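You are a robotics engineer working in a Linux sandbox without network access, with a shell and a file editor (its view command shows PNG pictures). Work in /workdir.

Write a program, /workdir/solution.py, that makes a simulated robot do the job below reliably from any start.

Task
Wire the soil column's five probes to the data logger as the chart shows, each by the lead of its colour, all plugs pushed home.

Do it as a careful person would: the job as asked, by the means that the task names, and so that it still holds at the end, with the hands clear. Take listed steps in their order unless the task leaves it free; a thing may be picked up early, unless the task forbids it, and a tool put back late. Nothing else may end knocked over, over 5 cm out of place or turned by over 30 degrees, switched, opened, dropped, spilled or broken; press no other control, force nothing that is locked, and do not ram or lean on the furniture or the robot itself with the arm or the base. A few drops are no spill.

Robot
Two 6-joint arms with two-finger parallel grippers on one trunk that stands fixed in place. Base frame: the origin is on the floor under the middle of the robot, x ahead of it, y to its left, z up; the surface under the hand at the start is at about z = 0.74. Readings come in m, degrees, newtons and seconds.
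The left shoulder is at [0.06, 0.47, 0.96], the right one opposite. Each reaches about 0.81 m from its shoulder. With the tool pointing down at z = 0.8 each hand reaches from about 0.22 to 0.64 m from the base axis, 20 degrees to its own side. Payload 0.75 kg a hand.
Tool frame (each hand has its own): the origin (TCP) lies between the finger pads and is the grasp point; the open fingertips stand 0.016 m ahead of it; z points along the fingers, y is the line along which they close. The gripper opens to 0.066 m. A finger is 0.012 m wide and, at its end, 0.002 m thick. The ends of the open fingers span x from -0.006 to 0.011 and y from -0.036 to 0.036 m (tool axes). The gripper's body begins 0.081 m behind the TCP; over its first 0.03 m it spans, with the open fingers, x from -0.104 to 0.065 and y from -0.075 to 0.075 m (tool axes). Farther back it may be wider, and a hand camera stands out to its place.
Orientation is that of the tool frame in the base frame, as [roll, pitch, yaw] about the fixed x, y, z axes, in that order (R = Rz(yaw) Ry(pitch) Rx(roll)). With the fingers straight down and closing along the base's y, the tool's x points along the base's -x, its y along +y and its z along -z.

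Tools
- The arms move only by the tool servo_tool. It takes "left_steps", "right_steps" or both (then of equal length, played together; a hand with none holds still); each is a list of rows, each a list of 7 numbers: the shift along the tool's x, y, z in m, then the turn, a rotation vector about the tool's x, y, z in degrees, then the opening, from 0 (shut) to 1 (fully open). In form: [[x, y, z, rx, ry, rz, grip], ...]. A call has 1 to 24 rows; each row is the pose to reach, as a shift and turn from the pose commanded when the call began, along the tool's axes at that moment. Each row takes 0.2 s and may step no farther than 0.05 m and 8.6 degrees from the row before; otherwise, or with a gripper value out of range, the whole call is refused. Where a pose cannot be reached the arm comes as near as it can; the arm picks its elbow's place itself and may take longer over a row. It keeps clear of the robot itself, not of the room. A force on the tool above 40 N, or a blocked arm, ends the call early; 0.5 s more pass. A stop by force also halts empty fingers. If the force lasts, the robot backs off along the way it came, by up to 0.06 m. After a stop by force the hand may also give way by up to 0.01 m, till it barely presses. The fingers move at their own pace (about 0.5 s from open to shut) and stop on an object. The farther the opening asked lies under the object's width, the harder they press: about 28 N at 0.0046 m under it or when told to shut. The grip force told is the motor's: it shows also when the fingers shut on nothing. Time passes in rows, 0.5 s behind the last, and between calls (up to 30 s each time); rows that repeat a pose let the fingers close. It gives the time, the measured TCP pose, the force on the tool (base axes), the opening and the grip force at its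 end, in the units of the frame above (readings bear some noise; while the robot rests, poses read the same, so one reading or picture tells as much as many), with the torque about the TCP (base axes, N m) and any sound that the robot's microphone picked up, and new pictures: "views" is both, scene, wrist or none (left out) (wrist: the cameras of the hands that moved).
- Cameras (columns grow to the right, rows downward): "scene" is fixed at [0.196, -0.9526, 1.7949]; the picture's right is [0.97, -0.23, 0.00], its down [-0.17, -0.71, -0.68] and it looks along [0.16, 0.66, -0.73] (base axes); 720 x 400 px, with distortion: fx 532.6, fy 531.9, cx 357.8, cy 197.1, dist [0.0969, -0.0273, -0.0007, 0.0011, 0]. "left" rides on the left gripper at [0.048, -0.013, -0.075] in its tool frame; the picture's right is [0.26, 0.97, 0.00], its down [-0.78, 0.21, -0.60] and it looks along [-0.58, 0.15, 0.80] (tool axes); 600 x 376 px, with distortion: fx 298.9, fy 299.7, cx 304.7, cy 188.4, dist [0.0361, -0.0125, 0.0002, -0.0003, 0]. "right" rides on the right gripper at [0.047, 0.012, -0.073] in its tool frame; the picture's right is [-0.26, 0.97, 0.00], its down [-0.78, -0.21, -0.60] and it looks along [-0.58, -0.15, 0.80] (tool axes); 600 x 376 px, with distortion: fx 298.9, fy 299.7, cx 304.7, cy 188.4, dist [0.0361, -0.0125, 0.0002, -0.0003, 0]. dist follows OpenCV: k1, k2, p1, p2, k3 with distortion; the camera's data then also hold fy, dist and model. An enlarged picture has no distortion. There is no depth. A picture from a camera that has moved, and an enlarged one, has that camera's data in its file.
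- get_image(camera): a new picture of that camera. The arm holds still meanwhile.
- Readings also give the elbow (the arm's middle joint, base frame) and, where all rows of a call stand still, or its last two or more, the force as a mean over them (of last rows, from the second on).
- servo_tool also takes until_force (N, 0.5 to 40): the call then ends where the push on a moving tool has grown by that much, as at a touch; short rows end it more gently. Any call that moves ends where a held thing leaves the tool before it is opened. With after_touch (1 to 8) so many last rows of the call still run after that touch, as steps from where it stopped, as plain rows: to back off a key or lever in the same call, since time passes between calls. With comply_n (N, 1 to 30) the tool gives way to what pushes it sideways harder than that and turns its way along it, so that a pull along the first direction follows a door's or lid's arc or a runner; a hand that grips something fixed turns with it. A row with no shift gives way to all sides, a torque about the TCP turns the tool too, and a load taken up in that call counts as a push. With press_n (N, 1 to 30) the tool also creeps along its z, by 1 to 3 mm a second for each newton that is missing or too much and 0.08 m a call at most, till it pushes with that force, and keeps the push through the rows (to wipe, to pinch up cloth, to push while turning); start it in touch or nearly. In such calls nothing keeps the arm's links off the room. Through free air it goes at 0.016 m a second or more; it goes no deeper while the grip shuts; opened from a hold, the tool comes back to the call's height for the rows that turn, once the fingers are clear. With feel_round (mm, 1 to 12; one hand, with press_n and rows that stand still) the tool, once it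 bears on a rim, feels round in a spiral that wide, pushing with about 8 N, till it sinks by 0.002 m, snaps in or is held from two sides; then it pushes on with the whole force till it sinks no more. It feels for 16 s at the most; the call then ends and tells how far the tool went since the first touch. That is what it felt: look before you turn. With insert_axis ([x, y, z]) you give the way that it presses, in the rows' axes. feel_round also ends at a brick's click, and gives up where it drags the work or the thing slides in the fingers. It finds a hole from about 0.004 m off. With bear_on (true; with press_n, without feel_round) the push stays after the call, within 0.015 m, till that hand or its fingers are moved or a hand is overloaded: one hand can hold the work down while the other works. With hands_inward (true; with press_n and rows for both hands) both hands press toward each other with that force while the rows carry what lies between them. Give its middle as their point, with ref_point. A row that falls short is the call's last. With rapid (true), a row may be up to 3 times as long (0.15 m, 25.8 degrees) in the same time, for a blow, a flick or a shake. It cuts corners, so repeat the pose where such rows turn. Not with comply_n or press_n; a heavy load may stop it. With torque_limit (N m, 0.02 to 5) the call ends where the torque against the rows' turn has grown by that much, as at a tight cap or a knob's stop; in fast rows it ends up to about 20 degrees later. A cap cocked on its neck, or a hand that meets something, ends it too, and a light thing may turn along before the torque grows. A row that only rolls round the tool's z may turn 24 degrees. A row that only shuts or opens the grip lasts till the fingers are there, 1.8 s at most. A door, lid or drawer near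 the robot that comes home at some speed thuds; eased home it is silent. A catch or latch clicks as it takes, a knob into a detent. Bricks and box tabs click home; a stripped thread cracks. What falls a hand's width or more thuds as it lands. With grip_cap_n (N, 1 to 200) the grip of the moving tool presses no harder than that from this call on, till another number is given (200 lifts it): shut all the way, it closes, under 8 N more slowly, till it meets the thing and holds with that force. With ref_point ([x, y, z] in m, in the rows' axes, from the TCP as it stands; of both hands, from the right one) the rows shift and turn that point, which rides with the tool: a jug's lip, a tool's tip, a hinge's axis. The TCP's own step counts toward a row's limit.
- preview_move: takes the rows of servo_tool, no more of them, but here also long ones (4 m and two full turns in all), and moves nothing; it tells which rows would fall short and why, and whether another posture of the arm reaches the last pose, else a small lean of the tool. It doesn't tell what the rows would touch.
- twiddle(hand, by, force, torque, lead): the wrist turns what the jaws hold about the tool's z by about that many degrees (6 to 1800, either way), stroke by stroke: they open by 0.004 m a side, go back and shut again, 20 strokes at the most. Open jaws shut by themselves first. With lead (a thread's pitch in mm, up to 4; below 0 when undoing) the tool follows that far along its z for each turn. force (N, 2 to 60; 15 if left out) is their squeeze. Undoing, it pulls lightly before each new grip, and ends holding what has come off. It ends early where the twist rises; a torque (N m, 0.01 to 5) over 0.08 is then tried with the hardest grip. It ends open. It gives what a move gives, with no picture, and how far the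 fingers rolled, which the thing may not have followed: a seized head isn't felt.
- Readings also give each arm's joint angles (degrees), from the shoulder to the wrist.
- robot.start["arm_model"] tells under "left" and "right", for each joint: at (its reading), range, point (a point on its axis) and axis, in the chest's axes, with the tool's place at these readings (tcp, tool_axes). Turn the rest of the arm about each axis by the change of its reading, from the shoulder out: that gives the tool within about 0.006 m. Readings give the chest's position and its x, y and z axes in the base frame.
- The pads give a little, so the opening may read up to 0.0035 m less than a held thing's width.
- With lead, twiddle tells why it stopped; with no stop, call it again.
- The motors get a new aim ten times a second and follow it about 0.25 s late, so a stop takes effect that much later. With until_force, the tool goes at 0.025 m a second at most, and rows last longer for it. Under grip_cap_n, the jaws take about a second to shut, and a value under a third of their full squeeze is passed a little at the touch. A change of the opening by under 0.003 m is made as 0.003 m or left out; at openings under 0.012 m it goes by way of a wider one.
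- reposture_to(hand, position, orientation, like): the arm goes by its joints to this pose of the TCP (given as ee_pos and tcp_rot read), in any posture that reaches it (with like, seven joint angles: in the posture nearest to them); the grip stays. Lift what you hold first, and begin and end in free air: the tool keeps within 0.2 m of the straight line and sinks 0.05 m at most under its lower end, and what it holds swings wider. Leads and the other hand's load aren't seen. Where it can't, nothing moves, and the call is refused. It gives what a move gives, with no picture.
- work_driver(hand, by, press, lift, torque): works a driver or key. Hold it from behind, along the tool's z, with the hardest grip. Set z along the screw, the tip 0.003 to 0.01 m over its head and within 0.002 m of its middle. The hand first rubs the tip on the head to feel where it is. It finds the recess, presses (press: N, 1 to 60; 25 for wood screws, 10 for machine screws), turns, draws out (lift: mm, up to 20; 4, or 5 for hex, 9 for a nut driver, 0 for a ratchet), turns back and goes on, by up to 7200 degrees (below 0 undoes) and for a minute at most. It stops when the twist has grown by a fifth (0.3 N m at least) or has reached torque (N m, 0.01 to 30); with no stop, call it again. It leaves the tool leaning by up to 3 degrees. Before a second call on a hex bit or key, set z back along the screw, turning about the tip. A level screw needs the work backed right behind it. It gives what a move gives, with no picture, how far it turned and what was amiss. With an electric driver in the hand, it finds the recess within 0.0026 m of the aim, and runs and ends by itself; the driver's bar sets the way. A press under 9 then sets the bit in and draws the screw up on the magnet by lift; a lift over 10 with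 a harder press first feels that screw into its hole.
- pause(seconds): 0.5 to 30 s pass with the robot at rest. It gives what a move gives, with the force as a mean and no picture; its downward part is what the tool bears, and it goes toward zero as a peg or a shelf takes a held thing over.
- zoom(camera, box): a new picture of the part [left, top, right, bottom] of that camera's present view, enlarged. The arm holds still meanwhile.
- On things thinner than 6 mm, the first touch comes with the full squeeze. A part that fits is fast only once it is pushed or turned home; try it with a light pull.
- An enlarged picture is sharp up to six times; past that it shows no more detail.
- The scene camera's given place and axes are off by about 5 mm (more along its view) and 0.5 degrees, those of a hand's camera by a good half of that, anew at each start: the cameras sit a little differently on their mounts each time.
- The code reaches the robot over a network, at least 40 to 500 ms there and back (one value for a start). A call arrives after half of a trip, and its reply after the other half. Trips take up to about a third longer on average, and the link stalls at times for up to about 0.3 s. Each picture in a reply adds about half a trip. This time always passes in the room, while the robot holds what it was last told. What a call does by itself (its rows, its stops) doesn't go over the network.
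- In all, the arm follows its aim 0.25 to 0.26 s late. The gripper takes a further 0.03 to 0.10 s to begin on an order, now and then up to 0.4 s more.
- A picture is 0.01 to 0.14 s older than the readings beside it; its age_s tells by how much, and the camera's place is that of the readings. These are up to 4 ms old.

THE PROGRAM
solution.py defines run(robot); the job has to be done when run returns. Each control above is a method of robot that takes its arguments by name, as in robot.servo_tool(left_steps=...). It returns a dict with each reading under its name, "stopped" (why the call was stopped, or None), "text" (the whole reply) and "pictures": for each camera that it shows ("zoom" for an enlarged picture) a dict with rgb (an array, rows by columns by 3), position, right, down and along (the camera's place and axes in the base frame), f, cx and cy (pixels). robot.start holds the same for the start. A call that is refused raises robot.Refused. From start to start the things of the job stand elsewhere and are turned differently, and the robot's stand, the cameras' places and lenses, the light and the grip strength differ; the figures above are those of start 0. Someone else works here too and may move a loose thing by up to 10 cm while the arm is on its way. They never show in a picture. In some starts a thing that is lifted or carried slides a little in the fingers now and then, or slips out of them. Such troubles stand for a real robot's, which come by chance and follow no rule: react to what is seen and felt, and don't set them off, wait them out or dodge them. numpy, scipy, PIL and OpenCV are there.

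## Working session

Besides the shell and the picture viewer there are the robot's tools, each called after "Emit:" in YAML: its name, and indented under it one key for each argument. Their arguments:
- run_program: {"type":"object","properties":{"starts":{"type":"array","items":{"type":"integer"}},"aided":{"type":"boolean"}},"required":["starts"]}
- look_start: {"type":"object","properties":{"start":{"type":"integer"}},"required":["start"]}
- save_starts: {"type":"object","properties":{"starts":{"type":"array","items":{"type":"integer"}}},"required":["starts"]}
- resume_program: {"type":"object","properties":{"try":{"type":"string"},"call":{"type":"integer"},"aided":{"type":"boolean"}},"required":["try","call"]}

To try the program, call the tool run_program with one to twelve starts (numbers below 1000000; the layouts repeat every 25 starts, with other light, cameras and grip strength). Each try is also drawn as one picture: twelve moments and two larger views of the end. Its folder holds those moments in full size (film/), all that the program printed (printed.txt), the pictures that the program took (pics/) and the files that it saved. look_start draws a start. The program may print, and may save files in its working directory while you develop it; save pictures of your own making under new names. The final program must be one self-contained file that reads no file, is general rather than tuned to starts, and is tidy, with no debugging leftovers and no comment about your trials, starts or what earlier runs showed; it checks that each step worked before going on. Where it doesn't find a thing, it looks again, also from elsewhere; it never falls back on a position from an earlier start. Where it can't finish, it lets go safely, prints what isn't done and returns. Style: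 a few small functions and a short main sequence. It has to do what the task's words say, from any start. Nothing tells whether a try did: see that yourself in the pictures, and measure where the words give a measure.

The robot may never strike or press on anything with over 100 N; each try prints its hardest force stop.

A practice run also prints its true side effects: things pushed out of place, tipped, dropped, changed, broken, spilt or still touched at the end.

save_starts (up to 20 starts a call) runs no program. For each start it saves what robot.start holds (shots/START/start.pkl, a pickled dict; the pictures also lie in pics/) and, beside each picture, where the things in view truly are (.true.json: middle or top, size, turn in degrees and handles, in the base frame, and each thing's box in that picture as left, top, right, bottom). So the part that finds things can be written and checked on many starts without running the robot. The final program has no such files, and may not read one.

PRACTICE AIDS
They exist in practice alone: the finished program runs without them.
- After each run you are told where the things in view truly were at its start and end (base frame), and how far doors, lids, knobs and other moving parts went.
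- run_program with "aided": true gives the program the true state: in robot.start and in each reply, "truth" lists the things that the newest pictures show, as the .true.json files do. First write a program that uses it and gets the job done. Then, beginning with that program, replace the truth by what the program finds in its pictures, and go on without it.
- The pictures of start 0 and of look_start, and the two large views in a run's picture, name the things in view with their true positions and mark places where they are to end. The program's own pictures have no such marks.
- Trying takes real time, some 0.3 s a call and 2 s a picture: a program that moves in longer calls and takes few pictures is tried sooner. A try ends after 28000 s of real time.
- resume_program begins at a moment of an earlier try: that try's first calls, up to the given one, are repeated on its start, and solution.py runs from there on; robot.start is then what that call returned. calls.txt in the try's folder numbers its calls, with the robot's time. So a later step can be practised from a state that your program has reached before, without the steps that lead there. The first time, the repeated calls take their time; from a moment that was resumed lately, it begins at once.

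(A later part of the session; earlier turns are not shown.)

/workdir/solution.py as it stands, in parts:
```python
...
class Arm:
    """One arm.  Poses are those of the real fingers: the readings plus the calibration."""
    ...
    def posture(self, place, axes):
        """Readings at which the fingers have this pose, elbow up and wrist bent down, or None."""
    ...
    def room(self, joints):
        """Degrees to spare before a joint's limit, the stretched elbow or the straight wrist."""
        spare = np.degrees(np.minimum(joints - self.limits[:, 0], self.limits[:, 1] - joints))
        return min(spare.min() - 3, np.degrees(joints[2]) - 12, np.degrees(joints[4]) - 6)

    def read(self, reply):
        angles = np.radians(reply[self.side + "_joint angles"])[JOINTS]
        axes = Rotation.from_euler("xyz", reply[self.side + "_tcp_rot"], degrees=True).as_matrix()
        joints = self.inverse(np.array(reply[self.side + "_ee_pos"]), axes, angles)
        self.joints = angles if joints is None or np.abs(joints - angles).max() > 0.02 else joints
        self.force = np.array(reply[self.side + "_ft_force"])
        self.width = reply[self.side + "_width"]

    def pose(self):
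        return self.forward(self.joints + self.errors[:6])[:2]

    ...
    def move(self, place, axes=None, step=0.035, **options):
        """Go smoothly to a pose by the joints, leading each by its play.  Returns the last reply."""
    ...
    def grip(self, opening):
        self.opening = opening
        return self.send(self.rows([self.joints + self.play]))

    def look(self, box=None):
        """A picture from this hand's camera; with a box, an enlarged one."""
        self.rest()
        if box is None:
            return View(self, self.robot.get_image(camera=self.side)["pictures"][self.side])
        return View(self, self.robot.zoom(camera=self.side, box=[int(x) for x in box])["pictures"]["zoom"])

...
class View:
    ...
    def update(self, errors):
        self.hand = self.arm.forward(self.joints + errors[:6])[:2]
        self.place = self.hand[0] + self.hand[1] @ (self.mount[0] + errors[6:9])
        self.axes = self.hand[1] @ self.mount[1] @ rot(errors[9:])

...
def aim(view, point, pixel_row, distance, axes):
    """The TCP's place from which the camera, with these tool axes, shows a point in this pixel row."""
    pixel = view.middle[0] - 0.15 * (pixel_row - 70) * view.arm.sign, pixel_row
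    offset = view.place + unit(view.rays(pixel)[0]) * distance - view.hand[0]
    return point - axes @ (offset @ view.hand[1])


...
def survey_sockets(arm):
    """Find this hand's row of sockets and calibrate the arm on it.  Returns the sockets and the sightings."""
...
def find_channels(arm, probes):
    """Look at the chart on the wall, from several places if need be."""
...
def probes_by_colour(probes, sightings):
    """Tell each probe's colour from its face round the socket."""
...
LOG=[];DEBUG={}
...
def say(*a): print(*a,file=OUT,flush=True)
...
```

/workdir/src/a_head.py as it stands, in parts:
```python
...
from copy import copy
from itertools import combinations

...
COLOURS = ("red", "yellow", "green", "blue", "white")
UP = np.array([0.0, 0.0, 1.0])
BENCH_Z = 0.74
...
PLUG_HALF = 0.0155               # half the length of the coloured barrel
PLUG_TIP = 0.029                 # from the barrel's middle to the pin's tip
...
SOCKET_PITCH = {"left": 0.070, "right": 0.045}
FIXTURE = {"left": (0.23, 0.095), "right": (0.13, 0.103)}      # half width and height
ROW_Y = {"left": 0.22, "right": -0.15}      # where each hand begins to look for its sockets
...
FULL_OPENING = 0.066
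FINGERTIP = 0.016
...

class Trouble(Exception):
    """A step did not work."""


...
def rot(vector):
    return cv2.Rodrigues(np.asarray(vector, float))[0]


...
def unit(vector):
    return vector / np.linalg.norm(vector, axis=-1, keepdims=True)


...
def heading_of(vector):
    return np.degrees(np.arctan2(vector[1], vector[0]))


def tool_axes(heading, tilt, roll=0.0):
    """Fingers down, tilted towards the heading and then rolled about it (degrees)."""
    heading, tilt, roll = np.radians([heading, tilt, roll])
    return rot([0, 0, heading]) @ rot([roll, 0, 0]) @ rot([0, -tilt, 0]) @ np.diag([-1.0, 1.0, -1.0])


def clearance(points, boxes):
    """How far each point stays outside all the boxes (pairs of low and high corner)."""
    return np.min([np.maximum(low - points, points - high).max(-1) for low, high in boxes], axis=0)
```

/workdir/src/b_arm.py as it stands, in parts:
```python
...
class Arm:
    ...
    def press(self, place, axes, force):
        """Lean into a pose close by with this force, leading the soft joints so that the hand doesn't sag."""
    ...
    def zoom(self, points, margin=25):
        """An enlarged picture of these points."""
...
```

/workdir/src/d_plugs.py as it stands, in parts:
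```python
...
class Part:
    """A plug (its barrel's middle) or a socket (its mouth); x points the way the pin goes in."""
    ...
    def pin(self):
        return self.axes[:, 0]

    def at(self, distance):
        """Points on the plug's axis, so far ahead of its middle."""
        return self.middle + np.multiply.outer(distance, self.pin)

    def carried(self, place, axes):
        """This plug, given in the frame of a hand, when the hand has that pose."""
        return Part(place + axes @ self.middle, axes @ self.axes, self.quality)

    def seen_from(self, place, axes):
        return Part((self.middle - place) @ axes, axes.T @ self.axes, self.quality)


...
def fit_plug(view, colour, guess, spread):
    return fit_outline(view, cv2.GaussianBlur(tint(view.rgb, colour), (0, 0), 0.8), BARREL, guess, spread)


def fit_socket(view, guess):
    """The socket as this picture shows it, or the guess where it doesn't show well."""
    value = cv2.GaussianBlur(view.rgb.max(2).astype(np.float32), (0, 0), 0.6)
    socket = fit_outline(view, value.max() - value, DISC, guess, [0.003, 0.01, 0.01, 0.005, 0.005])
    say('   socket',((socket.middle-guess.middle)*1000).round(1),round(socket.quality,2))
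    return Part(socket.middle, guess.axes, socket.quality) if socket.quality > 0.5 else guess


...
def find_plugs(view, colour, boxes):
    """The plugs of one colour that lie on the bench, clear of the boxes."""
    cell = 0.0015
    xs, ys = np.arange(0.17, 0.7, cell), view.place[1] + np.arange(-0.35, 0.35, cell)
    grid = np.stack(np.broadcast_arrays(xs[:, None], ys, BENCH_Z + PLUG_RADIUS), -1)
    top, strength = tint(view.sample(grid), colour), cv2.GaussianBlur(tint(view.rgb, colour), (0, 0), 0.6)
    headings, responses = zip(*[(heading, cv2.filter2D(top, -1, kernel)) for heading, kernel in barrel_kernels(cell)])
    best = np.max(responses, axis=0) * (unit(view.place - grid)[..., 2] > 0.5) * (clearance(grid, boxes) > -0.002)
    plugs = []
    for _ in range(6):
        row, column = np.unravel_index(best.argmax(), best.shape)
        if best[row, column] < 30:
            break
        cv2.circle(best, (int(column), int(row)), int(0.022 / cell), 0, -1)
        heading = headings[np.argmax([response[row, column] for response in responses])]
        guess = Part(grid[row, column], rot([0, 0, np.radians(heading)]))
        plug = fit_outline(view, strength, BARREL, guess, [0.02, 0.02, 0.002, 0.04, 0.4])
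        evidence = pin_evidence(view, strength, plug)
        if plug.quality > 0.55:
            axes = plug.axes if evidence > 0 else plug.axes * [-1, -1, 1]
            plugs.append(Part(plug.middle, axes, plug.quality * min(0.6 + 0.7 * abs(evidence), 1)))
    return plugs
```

```bash
cd /workdir; sed -i 's/FIXTURE = {"left": (0.23, 0.095)/FIXTURE = {"left": (0.25, 0.095)/' src/a_head.py
sed -i 's/np.arange(0.17, 0.7, cell)/np.arange(0.17, boxes[0][0][0] + 0.03, cell)/' src/d_plugs.py
cat > src/f_pick.py <<'E'
# ---------------------------------------------------------------- taking a plug from the bench

def fixture_box(side, sockets):
    half, height = FIXTURE[side]
    x, y, _ = sockets[2].middle
    return np.array([x, y - half, 0.0]), np.array([x + 0.2, y + half, BENCH_Z + height])


def plug_box(socket):
    return socket.middle - [0.05, 0.008, 0.06], socket.middle + [0.0, 0.008, 0.008]


def hand_points(opening):
    """Points on the outside of the fingers, their rail and the cameras, in the tool's frame."""
    def sheet(first, second):
        return np.linspace(np.linspace(*first, 4), np.linspace(*second, 4), 9).reshape(-1, 3)

    tip, knuckle = opening / 2 + 0.002, opening / 2 + 0.028
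    half = np.vstack([
        sheet(([-0.004, tip, FINGERTIP], [0.009, tip, FINGERTIP]), ([-0.03, knuckle, -0.053], [0.022, knuckle, -0.053])),
        sheet(([-0.022, 0, -0.078], [0.02, 0, -0.078]), ([-0.022, 0.076, -0.078], [0.02, 0.076, -0.078])),
        [[-0.104, 0.022, -0.095], [0.065, 0.025, -0.072]]])
    return np.vstack([half, half * [1, -1, 1]])


def hand_clearance(place, axes, opening, boxes):
    return clearance(place + hand_points(opening) @ axes.T, boxes).min()


def travel(arm, place, axes):
    """Go to a pose above the height of the fixtures."""
    here = arm.pose()[0]
    if here[2] < SAFE_Z - 0.01:
        arm.move([*here[:2], SAFE_Z])
    arm.move(place, axes)


def scan(arm, colours, boxes):
    """Look over this hand's half of the bench; returns the likely plugs of each colour, the clearest first."""
    found = {colour: [] for colour in colours}
    arm.opening = FULL_OPENING
    for x, y, tilt in SCAN:
        place, axes = np.array([x, y * arm.sign, 0.98]), tool_axes(0, tilt)
        wanted = [colour for colour in colours if not any(plug.quality > 0.85 for plug in found[colour])]
        if wanted and arm.posture(place, axes) is not None:
            travel(arm, place, axes)
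            view = arm.look()
            for colour in wanted:
                found[colour] += [plug for plug in find_plugs(view, colour, boxes) if plug.middle[1] * arm.sign > REACH_Y[arm.side]]
    return {colour: sorted(plugs, key=lambda plug: -plug.quality) for colour, plugs in found.items()}


# Place and tilt of the hand for looking over the bench.
SCAN = ((0.33, 0.27, -25), (0.33, 0.42, -25), (0.33, 0.12, -25), (0.33, 0.57, -25), (0.43, 0.5, -15), (0.43, 0.35, -15),
        (0.43, 0.2, -15), (0.4, 0.05, -10), (0.26, 0.2, -25), (0.26, 0.35, -25), (0.26, 0.5, -25))


def look_closely(arm, colour, guess, boxes):
    """Find a plug again from close by."""
    arm.opening = FULL_OPENING
    for turn, tilt, roll in product((0, 40, -40, 90, -90), (10, -5, 25), (0, 15, -15)):
        axes = tool_axes(heading_of(guess.pin) + turn, tilt, roll)
        place = aim(arm.view, guess.middle, 125, 0.23, axes)
        joints = arm.posture(place, axes)
        if joints is not None and arm.room(joints) > 5 and hand_clearance(place, axes, arm.opening, boxes) > 0.015:
            travel(arm, place, axes)
            plugs = [plug for plug in find_plugs(arm.look(), colour, boxes) if np.linalg.norm(plug.middle - guess.middle) < 0.15]
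            say('  close',[(p.middle.round(3).tolist(),round(heading_of(p.pin)),round(p.quality,2)) for p in plugs])
            if plugs and max(plug.quality for plug in plugs) > 0.6:
                return max(plugs, key=lambda plug: plug.quality)
            break
    raise Trouble(f"the {colour} plug was not found")


def plan_grasp(arm, plug, boxes):
    """Tilt, roll and opening with which the hand reaches the plug, as upright as the things round it allow."""
    plans = []
    for tilt, roll, opening in product((15, 10, 22), (0, 5, -5, 10, -10, 15, -15, 20, -20, 25, -25), (0.028, 0.024, 0.021)):
        axes = tool_axes(heading_of(plug.pin), tilt, roll)
        place = plug.middle - axes @ HOLD
        free = hand_clearance(place, axes, opening, boxes)
        cost = abs(roll) + abs(tilt - 15) / 2 - 1000 * opening + 4000 * max(0.008 - free, 0)
        if free > -0.001:
            plans.append((cost, tilt, roll, opening))
    for _, tilt, roll, opening in sorted(plans):
        axes = tool_axes(heading_of(plug.pin), tilt, roll)
        postures = [arm.posture(plug.middle - axes @ HOLD + height * UP, axes) for height in (-0.01, 0.06)]
        if all(joints is not None for joints in postures):
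            return tilt, roll, opening
    raise Trouble("the hand cannot get at the plug")


def pick(arm, colour, plug, boxes):
    """Take a plug by its barrel and lift it; returns it in the hand's frame."""
    tilt, roll, arm.opening = plan_grasp(arm, plug, boxes)
    say('  plan',tilt,roll,arm.opening)

    def above(height):
        axes = tool_axes(heading_of(plug.pin), tilt, roll)
        return plug.middle - axes @ HOLD - height * tool_axes(heading_of(plug.pin), 0, roll)[:, 2], axes

    arm.move(*above(0.11))
    arm.move(*above(0.035))
    plug = fit_plug(arm.look(), colour, plug, [0.01, 0.01, 0.004, 0.02, 0.2])
    say('  hover',plug.middle,round(heading_of(plug.pin),1),round(plug.quality,2))
    if plug.quality < 0.55:
        raise Trouble(f"the {colour} plug has moved")
    arm.move(*above(0.02))
    arm.move(*above(0.011))
    arm.move(*above(-0.01), until_force=6, step=0.005)
    arm.move(arm.pose()[0] - 0.002 * UP)
    arm.grip(0)
    held = plug.seen_from(*arm.pose())
    say('  grip',arm.width,held.middle)
    if abs(arm.width - HELD_WIDTH) > 0.002:
        raise Trouble(f"the {colour} plug was not gripped well")
    arm.move(above(0.07)[0] - 0.015 * plug.pin)
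    return Part(np.array([held.middle[0], 0, HOLD[2]]), rot(np.cross(held.pin, unit(held.pin * [1, 0, 1]))) @ held.axes)


E
cat > src/g_insert.py <<'E'
# ---------------------------------------------------------------- plugging in

def measure_held(arm, view, colour, held):
    """The plug in the hand's frame, as this picture shows it; it may have slid or swung in the fingers."""
    if abs(arm.width - HELD_WIDTH) > 0.003:
        raise Trouble(f"the {colour} plug slipped from the fingers")
    best = None
    for swing in (0, 0.25, -0.25, 0.5, -0.5):
        guess = Part(held.middle, rot([0, swing, 0]) @ held.axes).carried(*view.hand)
        plug = fit_plug(view, colour, guess, [0.006, 0.002, 0.004, 0.15, 0.03]).seen_from(*view.hand)
        if best is None or plug.quality > best.quality + 0.08:
            best = plug
        if best.quality > 0.75:
            break
    say('   held',(best.middle*1000).round(1),'tilt',np.degrees(np.arctan2(best.pin[2],-best.pin[0])).round(1),'yaw',np.degrees(best.pin[1]).round(1),round(best.quality,2))
    return best


def aligned(held, socket, roll, depth):
    """The hand's pose at which the pin's tip is this deep in the socket (below zero: before it)."""
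    axes = tool_axes(heading_of(socket.pin), 15, roll)
    turn = np.cross(axes @ held.pin, socket.pin)
    axes = rot(unit(turn + 1e-9) * np.arccos(np.clip(axes @ held.pin @ socket.pin, -1, 1))) @ axes
    return socket.at(depth - PLUG_TIP) - axes @ held.middle, axes


def best_roll(arm, held, socket):
    """The roll about the pin that leaves the joints room."""
    def merit(roll):
        postures = [arm.posture(*aligned(held, socket, roll, depth)) for depth in (-0.08, 0.025)]
        return min(-99 if joints is None else min(arm.room(joints), 20) for joints in postures) - abs(roll) / 10

    return max(-arm.sign * np.arange(0, 31, 5), key=merit)


def tip_in(arm, held, socket):
    """The pin's tip in the socket's frame: depth, to the left, up."""
    return (held.carried(*arm.pose()).at(PLUG_TIP) - socket.middle) @ socket.axes


def approach(arm, colour, held, socket, roll, boxes):
    """Bring the pin's tip close to the socket's mouth, correcting both by sight; returns them as last seen."""
    for depth in (-0.07, -0.035, -0.018):
        place, axes = aligned(held, socket, roll, depth)
        if hand_clearance(*aligned(held, socket, roll, HOME_DEPTH), 0.024, boxes) < -0.002:
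            raise Trouble(f"the {colour} plug sits badly in the fingers")
        arm.move(place + (0.025 * UP if depth < -0.05 else 0), axes)
        ends = held.carried(*arm.pose()).at(np.array([-PLUG_HALF, PLUG_TIP]))
        view = arm.zoom(ends if depth < -0.05 else np.vstack([ends, socket.middle]))
        seen = measure_held(arm, view, colour, held)
        if seen.quality > 0.5:
            held = seen
        if depth > -0.05:
            socket = fit_socket(view, socket)
    return held, socket


def push_home(arm, held, socket, roll):
    """Push the pin in along its axis, harder where it sticks, until it snaps home."""
    for depth in (-0.01, -0.006, -0.003, -0.001):
        arm.move(*aligned(held, socket, roll, depth))
    say('   tip',(tip_in(arm,held,socket)*1000).round(1))
    force, depth = 3.0, tip_in(arm, held, socket)[0]
    for _ in range(30):
        reply = arm.press(*aligned(held, socket, roll, depth), force * socket.pin)
        last, depth = depth, tip_in(arm, held, socket)[0]
        say('   push',len(LOG)-1,force,(tip_in(arm,held,socket)*1000).round(1),arm.force,reply['text'].split('t: ')[0][:100].strip(),[l for l in reply['text'].split('\n') if 'heard' in l])
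        if "snap" in reply["text"]:
            return True
        if reply["stopped"] or depth > HOME_DEPTH + 0.008 or force > (10 if depth < 0.005 else 29):
            break
        if depth - last < 0.0012:
            force += 2 if depth < 0.005 else 3
    return False


def let_go(arm):
    """Take the load off the hand, open it a little and lift it clear."""
    arm.move(*arm.pose())
    arm.grip(0.024)
    place, axes = arm.pose()
    arm.move(place - 0.035 * axes[:, 2], step=0.015)


def seat_gap(arm, colour, socket):
    """How far the barrel stands off its socket, by sight; None if no such plug shows there."""
    view = arm.zoom(socket.at(np.array([-0.04, 0.0])))
    guesses = [Part(socket.at(-PLUG_HALF - gap), socket.axes) for gap in (0.0, 0.005)]
    plug = max((fit_plug(view, colour, guess, [0.01, 0.004, 0.001, 0.01, 0.01]) for guess in guesses), key=lambda plug: plug.quality)
    say('   seat',((plug.at(PLUG_HALF)-socket.middle)*1000).round(1),round(plug.quality,2))
    return (socket.middle - plug.at(PLUG_HALF)) @ socket.pin if plug.quality > 0.4 else None


def plug_in(arm, colour, held, socket, boxes):
    """Carry the held plug to its socket, push it home and let go."""
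    roll = best_roll(arm, held, socket)
    place, axes = aligned(held, socket, roll, -0.075)
    say('  roll',roll)
    arm.move(place + 0.05 * UP, axes)
    for _ in range(3):
        held, mouth = approach(arm, colour, held, socket, roll, boxes)
        if push_home(arm, held, mouth, roll):
            let_go(arm)
            seat_gap(arm, colour, mouth)
            return
        draw_out(arm, held, mouth, roll)
    raise Trouble(f"the {colour} plug would not go home")


def draw_out(arm, held, socket, roll):
    """Pull the held plug straight back until its pin is free."""
    for force in range(3, 28, 3):
        depth = tip_in(arm, held, socket)[0]
        if depth < -0.003:
            break
        arm.press(*aligned(held, socket, roll, depth - 0.002), -force * socket.pin)
    arm.move(*aligned(held, socket, roll, -0.03))


def put_down(arm, boxes):
    """Lay what the fingers hold on the open bench, or just open them, and lift the hand."""
    place, axes = arm.pose()
    if arm.opening == 0 and arm.width > 0.003:
        if place[2] > BENCH_Z + 0.035:
            place[0] = min(place[0], boxes[0][0][0] - 0.14)
            arm.move(place, axes)
            arm.move([*place[:2], BENCH_Z + 0.04], axes)
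            arm.move([*place[:2], BENCH_Z + 0.03], axes)
            arm.move([*place[:2], BENCH_Z + 0.01], axes, until_force=6, step=0.005)
    arm.grip(0.024)
    place, axes = arm.pose()
    if place[2] < SAFE_Z:
        arm.move(place - axes[:, 2] * (SAFE_Z - place[2]))


E
cat > src/h_main.py <<'E'
# ---------------------------------------------------------------- the job

def next_colour(found, sockets, failures):
    """Best first: a plug whose cord won't come to hang over another, and the nearer the sockets the sooner."""
    def rank(colour):
        offsets = [plugs[0].middle - sockets[colour].middle for other, plugs in found.items() if other != colour]
        covered = sum(abs(offset[1]) < 0.06 and offset[0] > -0.11 for offset in offsets)
        return failures[colour], covered, -found[colour][0].middle[0]

    return min(found, key=rank)


def wire(arm, sockets, boxes):
    """Put this hand's end of each lead in its socket; returns the colours that are left."""
    failures, found, todo = dict.fromkeys(sockets, 0), {}, list(sockets)
    while any(failures[colour] < ATTEMPTS for colour in todo):
        missing = [colour for colour in todo if failures[colour] < ATTEMPTS and not found.get(colour)]
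        if missing:
            found.update(scan(arm, missing, boxes))
            for colour in missing:
                failures[colour] += not found[colour]
        found = {colour: plugs for colour, plugs in found.items() if plugs and failures[colour] < ATTEMPTS}
        if not found:
            continue
        colour = next_colour(found, sockets, failures)
        plugged = [plug_box(sockets[other]) for other in sockets if other not in todo]
        say('==',arm.side,colour,len(LOG),found[colour][0].middle,round(heading_of(found[colour][0].pin)))
        try:
            plug = look_closely(arm, colour, found.pop(colour)[0], boxes)
            held = pick(arm, colour, plug, boxes + plugged)
            plug_in(arm, colour, held, sockets[colour], boxes)
            todo.remove(colour)
        except Trouble as trouble:
            say('TROUBLE',trouble);print(trouble)
            failures[colour] += 1
            put_down(arm, boxes)
    return todo


def park(arm):
    travel(arm, [0.27, 0.47 * arm.sign, 1.03], tool_axes(0, 0))


def main(robot):
    left, right = Arm(robot, "left"), Arm(robot, "right")
    park(right)
    probes, sightings = survey_sockets(left)
    boxes = [fixture_box("left", probes)]
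    channels = find_channels(left, probes)
    say(channels)
    todo = wire(left, probes_by_colour(probes, sightings), boxes)
    park(left)
    sockets, _ = survey_sockets(right)
    boxes.append(fixture_box("right", sockets))
    todo += wire(right, {colour: sockets[channels[colour] - 1] for colour in COLOURS}, boxes)
    park(right)
    print("left to do:", todo)


E
python3 - <<'E'
s=open('/workdir/src/a_head.py').read()
s=s.replace('import combinations','import combinations, product')
s=s.replace('''

class Trouble''','''HOLD = np.array([0.001, 0.0, 0.011])     # where the barrel's middle lies between the fingers
HELD_WIDTH = 0.0127
HOME_DEPTH = 0.016
SAFE_Z = 0.88                    # above it the fingers clear everything on the bench
REACH_Y = {"left": 0.05, "right": -0.15}     # how far to its own side a hand's plugs lie at least
ATTEMPTS = 4


class Trouble''',1)
open('/workdir/src/a_head.py','w').write(s)
E
cat src/*.py > solution.py; python3 -c "import solution"; rm -f out.txt
```

```text
(no output)
```

Emit:
run_program:
  starts: [1,19]
  aided: true

```text
start 1: the program ran to its end; ended at 907 s after 894 calls; force stops 0; side effects: none; picture: runs/018_start1/film.png
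truly, at the start (base frame, m): red lead middle [0.359, -0.072, 0.743]; red plug middle [0.363, 0.293, 0.747], turned 8.0 degrees; red plug middle [0.354, -0.437, 0.747], turned 0.0 degrees; yellow lead middle [0.49, -0.043, 0.743]; yellow plug middle [0.482, 0.322, 0.747], turned 3.0 degrees; yellow plug middle [0.498, -0.408, 0.747], turned 169.0 degrees; green lead middle [0.284, 0.061, 0.743]; green plug middle [0.286, 0.426, 0.747], turned 179.0 degrees; green plug middle [0.284, -0.304, 0.747], turned 172.0 degrees; blue lead middle [0.431, -0.082, 0.743]; blue plug middle [0.42, 0.283, 0.747], turned 165.0 degrees; blue plug middle [0.442, -0.447, 0.747], turned -179.0 degrees; white lead middle [0.303, -0.077, 0.743]; white plug middle [0.306, 0.288, 0.747], turned 4.0 degrees; white plug middle [0.299, -0.442, 0.747], turned 179.0 degrees
truly, at the end (base frame, m): red lead middle [0.391, 0.061, 0.762]; red plug middle [0.527, 0.32, 0.795], turned 89.0 degrees; red plug middle [0.527, -0.195, 0.795], turned -88.0 degrees; yellow lead middle [0.391, 0.028, 0.757]; yellow plug middle [0.527, 0.25, 0.795], turned 90.0 degrees; yellow plug middle [0.526, -0.15, 0.795], turned 89.0 degrees; green lead middle [0.376, -0.045, 0.763]; green plug middle [0.527, 0.18, 0.795], turned 82.0 degrees; green plug middle [0.526, -0.285, 0.795], turned -95.0 degrees; blue lead middle [0.382, -0.096, 0.759]; blue plug middle [0.527, 0.11, 0.795], turned -90.0 degrees; blue plug middle [0.527, -0.33, 0.795], turned -91.0 degrees; white lead middle [0.349, -0.091, 0.759]; white plug middle [0.527, 0.04, 0.795], turned -90.0 degrees; white plug middle [0.527, -0.24, 0.795], turned -89.0 degrees
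left to do: []

start 19: the program ran to its end; ended at 1277 s after 1039 calls; force stops 1, the hardest at 40 N; side effects: none; picture: runs/018_start19/film.png
truly, at the start (base frame, m): red lead middle [0.43, -0.018, 0.743]; red plug middle [0.404, 0.346, 0.747], turned 21.0 degrees; red plug middle [0.456, -0.382, 0.747], turned 5.0 degrees; yellow lead middle [0.53, 0.114, 0.743]; yellow plug middle [0.557, 0.476, 0.747], turned -6.0 degrees; yellow plug middle [0.497, -0.247, 0.747], turned 13.0 degrees; green lead middle [0.364, 0.165, 0.743]; green plug middle [0.396, 0.527, 0.747], turned 179.0 degrees; green plug middle [0.332, -0.198, 0.747], turned 91.0 degrees; blue lead middle [0.505, 0.175, 0.744]; blue plug middle [0.469, 0.525, 0.747], turned -167.0 degrees; blue plug middle [0.55, -0.15, 0.747], turned -26.0 degrees; white lead middle [0.369, 0.022, 0.744]; white plug middle [0.341, 0.383, 0.747], turned 5.0 degrees; white plug middle [0.373, -0.342, 0.747], turned 180.0 degrees
truly, at the end (base frame, m): red lead middle [0.448, 0.147, 0.758]; red plug middle [0.577, 0.42, 0.795], turned 76.0 degrees; red plug middle [0.577, -0.095, 0.795], turned -91.0 degrees; yellow lead middle [0.444, 0.115, 0.759]; yellow plug middle [0.577, 0.35, 0.795], turned 88.0 degrees; yellow plug middle [0.577, -0.05, 0.795], turned -90.0 degrees; green lead middle [0.431, 0.058, 0.763]; green plug middle [0.576, 0.28, 0.795], turned -57.0 degrees; green plug middle [0.577, -0.185, 0.795], turned -90.0 degrees; blue lead middle [0.439, 0.025, 0.76]; blue plug middle [0.577, 0.21, 0.795], turned -90.0 degrees; blue plug middle [0.577, -0.23, 0.795], turned -92.0 degrees; white lead middle [0.4, 0.015, 0.759]; white plug middle [0.576, 0.14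, 0.795], turned -90.0 degrees; white plug middle [0.577, -0.14, 0.795], turned -90.0 degrees
the blue plug sits badly in the fingers
the white plug sits badly in the fingers
the blue plug sits badly in the fingers
left to do: []
```

```bash
cd /workdir; grep -v " to \[" runs/018_start1/out.txt | cut -c1-150 | head -150
```

```text
left cal [ 0.01  0.41 -0.2  -1.32 -1.63 -2.17] [ 0.6  0.6 -2.5] [ 0.14  0.03 -0.05] [0.5477 0.184  0.7934 0.2948] 31 [0.18 0.4 ] [5, 5, 3, 2, 3, 2, 2,
chart 39 [[0.31, 0.92, 0.49, -0.09, 0.1], [0.96, 0.5, 0.3, 0.34, 0.16], [0.4, 0.05, 0.29, 0.83, 0.14], [0.06, 0.16, 0.54, -0.13, 0.82]]
{'red': np.int64(2), 'yellow': np.int64(1), 'green': np.int64(4), 'blue': np.int64(5), 'white': np.int64(3)}
== left yellow 73 [0.4885 0.3241 0.7463] 93
  close [([0.489, 0.323, 0.746], 92, np.float64(0.88))]
  plan 15 -15 0.028
  hover [0.4892 0.3244 0.7448] 91.5 0.89
  grip 0.0126 [-0.0002  0.0056  0.0146]
  roll 0
   held [-0.4  0.6 16.1] tilt 15.6 yaw -0.3 0.72
   held [-0.6  0.3 16.3] tilt 15.6 yaw -0.4 0.73
   socket [-0.8 -0.1  0.5] 1.0
   held [-0.3  0.1 15.8] tilt 15.4 yaw -0.5 0.69
   socket [-0.2  0.   0.1] 0.73
   tip [-1.1  0.8 -2. ]
   push 111 3.0 [-0.2  1.5 -1.7] [-3.6  1.9  0.7]  []
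   push 112 5.0 [2.2 1.1 0.2] [-10.3   4.   -0.5]  []
   push 113 5.0 [2.9 0.2 0. ] [-10.5   4.4   0.5]  []
   push 114 7.0 [ 3.3  0.1 -0.5] [-14.2   4.8  -0.9]  []
   push 115 9.0 [ 5.3 -0.3 -1.2] [-12.5   4.4  -2. ]  []
   push 116 9.0 [ 6.4 -0.2 -1.1] [-10.5   2.6  -0.9]  []
   push 117 12.0 [ 7.9 -0.3 -0.9] [-12.8   3.   -2.5]  []
   push 118 12.0 [10.  -0.3 -0.9] [-15.7   6.3  -1.3]  []
   push 119 12.0 [11.1 -0.2 -0.8] [-19.6   5.8   1.2]  []
   push 120 15.0 [11.4 -0.2 -0.6] [-22.5   6.2   0.5]  []
   push 121 18.0 [11.7 -0.3 -0.7] [-20.1   4.8   0.4]  []
   push 122 21.0 [11.9 -0.3 -0.7] [-21.9   4.7   0.2]  []
   push 123 24.0 [12.4 -0.6 -0.9] [-21.7   4.4   1. ]  []
   push 124 27.0 [12.9 -0.7 -0.8] [-26.8   7.8  -2.8]  []
   push 125 30.0 [13.7 -0.4 -0.8] [-25.9   5.5  -3.9]  []
   held [-0.5  0.2 15.5] tilt 7.8 yaw -0.2 0.7
   held [-0.6  0.3 15.6] tilt 7.3 yaw -0.1 0.75
   socket [-0.9 -0.1  0.4] 1.0
   held [-0.8  0.3 15.6] tilt 7.0 yaw -0.2 0.72
   socket [-0.3  0.   0.5] 1.0
   tip [ 0.2 -0.3  1.2]
   push 155 3.0 [2.2 0.1 0.8] [-7.   3.5  2.4]  []
   push 156 3.0 [ 3.4 -0.3 -0.8] [-10.9   4.3   0.7]  []
   push 157 5.0 [ 5.5  0.1 -2.1] [-11.4   4.6  -0.8]  []
   push 158 5.0 [ 6.2  0.1 -1.8] [-12.8   4.2  -0.1]  []
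   push 159 8.0 [ 7.   0.2 -1.9] [-15.8   5.2  -0.8]  []
   push 160 11.0 [ 9.4 -0.1 -1.5] [-10.4   3.   -2.2]  []
   push 161 11.0 [10.7  0.2 -1.6] [-17.4   5.8  -0.6]  []
   push 162 11.0 [11.2  0.1 -1.6] [-20.1   6.    0.1]  []
   push 163 14.0 [11.4 -0.  -1.6] [-21.2   7.1  -0.7]  []
   push 164 17.0 [11.6 -0.1 -1.6] [-23.5   6.9  -1. ]  []
   push 165 20.0 [12.2 -0.  -2. ] [-26.8   8.3  -0.3]  []
   push 166 23.0 [12.4 -0.2 -2. ] [-22.4   4.7   0.3]  []
   push 167 26.0 [12.6 -0.2 -2. ] [-30.5   7.9  -2.1]  []
   push 168 29.0 [13.7 -0.3 -2.1] [-23.8   5.7  -2.4]  []
   push 169 32.0 [16.8 -0.1 -1.4] [-28.8   6.6  -4.7]  ['heard: snap']
   seat [ 2.   0.3 -0.5] 0.58
== left blue 180 [0.4265 0.2842 0.7467] 92
  close [([0.427, 0.283, 0.747], 92, np.float64(0.88))]
  plan 15 0 0.028
  hover [0.4272 0.285  0.7449] 92.1 0.89
  grip 0.0126 [0.0011 0.0005 0.0115]
  roll -10
   held [ 1.4  0.3 11.1] tilt 13.6 yaw 0.3 0.55
   held [ 1.5  0.4 11.2] tilt 14.9 yaw 0.4 0.66
   socket [-0.9  0.   0.5] 1.0
   held [ 1.4  0.5 10.9] tilt 15.2 yaw 0.6 0.59
   socket [-0.4  0.1  0.3] 1.0
   tip [-0.6  0.  -0.4]
   push 221 3.0 [ 1.6  1.5 -0.5] [-8.1  6.2  1.3]  []
   push 222 3.0 [ 3.7  1.  -1.2] [-10.1   7.2   0.9]  []
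   push 223 3.0 [ 5.   0.5 -1.5] [-10.9   8.    0. ]  []
   push 224 3.0 [ 5.5  0.4 -1.4] [-11.6   7.6   1.7]  []
   push 225 6.0 [ 6.4  0.4 -1.5] [-9.3  6.4  1.4]  []
   push 226 9.0 [ 7.1  0.1 -1.5] [-15.9   8.6   1.7]  []
   push 227 12.0 [ 9.5  0.2 -1. ] [-10.3   5.1  -0.9]  []
   push 228 12.0 [10.8 -0.  -1.3] [-17.1   9.9   0.4]  []
   push 229 12.0 [11.2  0.  -1.4] [-18.6  11.2   2. ]  []
   push 230 15.0 [11.7  0.4 -1.5] [-19.9  10.3   2.2]  []
   push 231 18.0 [12.1  0.3 -1.5] [-23.5  12.4   1.7]  []
   push 232 21.0 [12.7 -0.1 -1.4] [-15.8   6.6   2.1]  []
   push 233 24.0 [13.1 -0.2 -1.5] [-27.2  12.5   1.1]  []
   push 234 27.0 [16.7  0.1 -1.5] [-24.   10.5  -2.4]  ['heard: snap']
   seat [ 2.1  0.5 -0.7] 0.42
== left red 244 [0.3699 0.2948 0.7464] 90
  close [([0.371, 0.294, 0.747], 90, np.float64(0.88))]
  plan 15 0 0.028
  hover [0.3703 0.2949 0.7453] 89.6 0.91
  grip 0.0126 [-0.0011  0.0044  0.0123]
  roll 0
   held [-1.9  0.9 13. ] tilt 13.8 yaw 0.1 0.73
   held [-1.5  0.6 13. ] tilt 13.9 yaw 0.0 0.7
   socket [-1.  -0.   0.3] 1.0
   held [-2.   0.5 12.9] tilt 13.8 yaw 0.0 0.73
   socket [-0.3 -0.2  0.4] 1.0
   tip [-1.2  1.  -0.7]
   push 287 3.0 [0.8 0.1 0.8] [-8.6  2.7  0.9]  []
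   push 288 3.0 [2.2 0.6 0.2] [-8.6  2.8  1.1]  []
   push 289 3.0 [3.3 0.2 0.4] [-8.5  2.2  1.2]  []
   push 290 5.0 [3.4 0.2 0.3] [-8.6  2.9  1.2]  []
   push 291 7.0 [ 3.7  0.1 -0.1] [-11.2   2.5  -0.1]  []
   push 292 9.0 [ 4.   0.2 -0.3] [-10.8   1.5   0.5]  []
   push 293 11.0 [ 4.1  0.1 -0.3] [-13.4   2.1  -0.3]  []
   held [-1.5  0.8 13.2] tilt 13.7 yaw 0.2 0.7
   held [-1.5  0.3 12.8] tilt 14.2 yaw 0.1 0.73
   socket [-1.  -0.1  0.4] 1.0
   held [-1.6  0.4 12.8] tilt 13.9 yaw 0.1 0.72
   socket [-0.4 -0.   0.3] 1.0
   tip [ 0.2  0.6 -0. ]
   push 319 3.0 [1.9 0.2 1.3] [-6.5  3.1  1.4]  []
   push 320 3.0 [2.9 0.  1.6] [-12.2   2.9   1.8]  []
   push 321 5.0 [ 3.7 -0.2 -0.2] [-12.5   2.8   0.3]  []
   push 322 7.0 [ 4.  -0.  -0.4] [-12.3   2.3   0.7]  []
   push 323 9.0 [ 4.4  0.3 -1.1] [-13.9   4.   -1.8]  []
   push 324 11.0 [ 6.2  0.2 -0.8] [-7.8  2.6 -1.6]  []
   push 325 11.0 [ 7.1  0.3 -0.4] [-12.3   3.7  -1.1]  []
   push 326 14.0 [ 9.8  0.1 -0.2] [-15.4   5.1  -4.1]  []
   push 327 14.0 [10.1  0.1 -0.3] [-19.9   4.4  -0.7]  []
   push 328 17.0 [10.2  0.1 -0.4] [-18.3   3.9   1.7]  []
   push 329 20.0 [10.4  0.1 -0.3] [-21.9   4.7   1.1]  []
   push 330 23.0 [10.8  0.1 -0.3] [-30.1   5.9  -0.5]  []
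   push 331 26.0 [11.   0.  -0.4] [-29.5   5.3   0.8]  []
   push 332 29.0 [11.8 -0.1 -0.4] [-26.6   5.2   1.2]  []
   push 333 32.0 [12.3 -0.1 -0.5] [-36.9   7.9   0.5]  []
   held [-0.7  0.5 12.6] tilt 10.9 yaw 0.3 0.69
   held [-0.7  0.3 12. ] tilt 11.3 yaw 0.2 0.72
   socket [-0.8  0.   0.7] 1.0
   held [-0.3  0.7 12.4] tilt 11.2 yaw 0.2 0.69
   socket [-0.5  0.3 -0.2] 1.0
   tip [-1.5  1.  -0.5]
   push 363 3.0 [ 1.9 -0.2  1.2] [-9.1  2.8  1.7]  []
   push 364 3.0 [ 3.6  0.1 -0.8] [-9.9  3.4 -0.1]  []
   push 365 3.0 [ 5.2  0.1 -1.6] [-11.2   2.8   0.3]  []
   push 366 3.0 [ 5.7  0.1 -1.6] [-13.    3.1   1.5]  []
   push 367 6.0 [ 6.1  0.1 -1.5] [-13.3   3.    0.5]  []
   push 368 9.0 [ 8.3  0.1 -1.5] [-11.1   2.4  -1.3]  []
   push 369 9.0 [10.1  0.1 -1.4] [-15.2   4.1   0.4]  []
   push 370 9.0 [10.6 -0.  -1.5] [-19.2   4.6   0.9]  []
   push 371 12.0 [11.3  0.2 -1.7] [-15.8   3.9  -0.5]  []
   push 372 15.0 [11.9 -0.  -1.6] [-25.2   5.6   0.8]  []
   push 373 18.0 [12.2 -0.1 -1.6] [-21.6   3.9   0.9]  []
   push 374 21.0 [15.3 -0.2 -1.3] [-19.1   3.   -3.3]  ['heard: snap']
   seat [ 2.  -0.  -0.3] 0.52
== left white 382 [0.3133 0.2889 0.7465] 90
  close [([0.314, 0.288, 0.747], 90, np.float64(0.91))]
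  plan 15 0 0.028
  hover [0.3137 0.2891 0.7459] 89.7 0.91
  grip 0.0126 [ 0.0003 -0.0003  0.0108]
  roll -25
   held [ 0.7  0.2 10.6] tilt 15.0 yaw 0.7 0.62
   held [ 0.8  0.  11.1] tilt 14.9 yaw 0.5 0.66
   socket [-1.  -0.1  0.2] 1.0
   held [ 0.6 -0.  10.7] tilt 14.4 yaw 0.4 0.61
   socket [-0.6  0.3  0.5] 1.0
   tip [ 1.3 -0.4  0. ]
```

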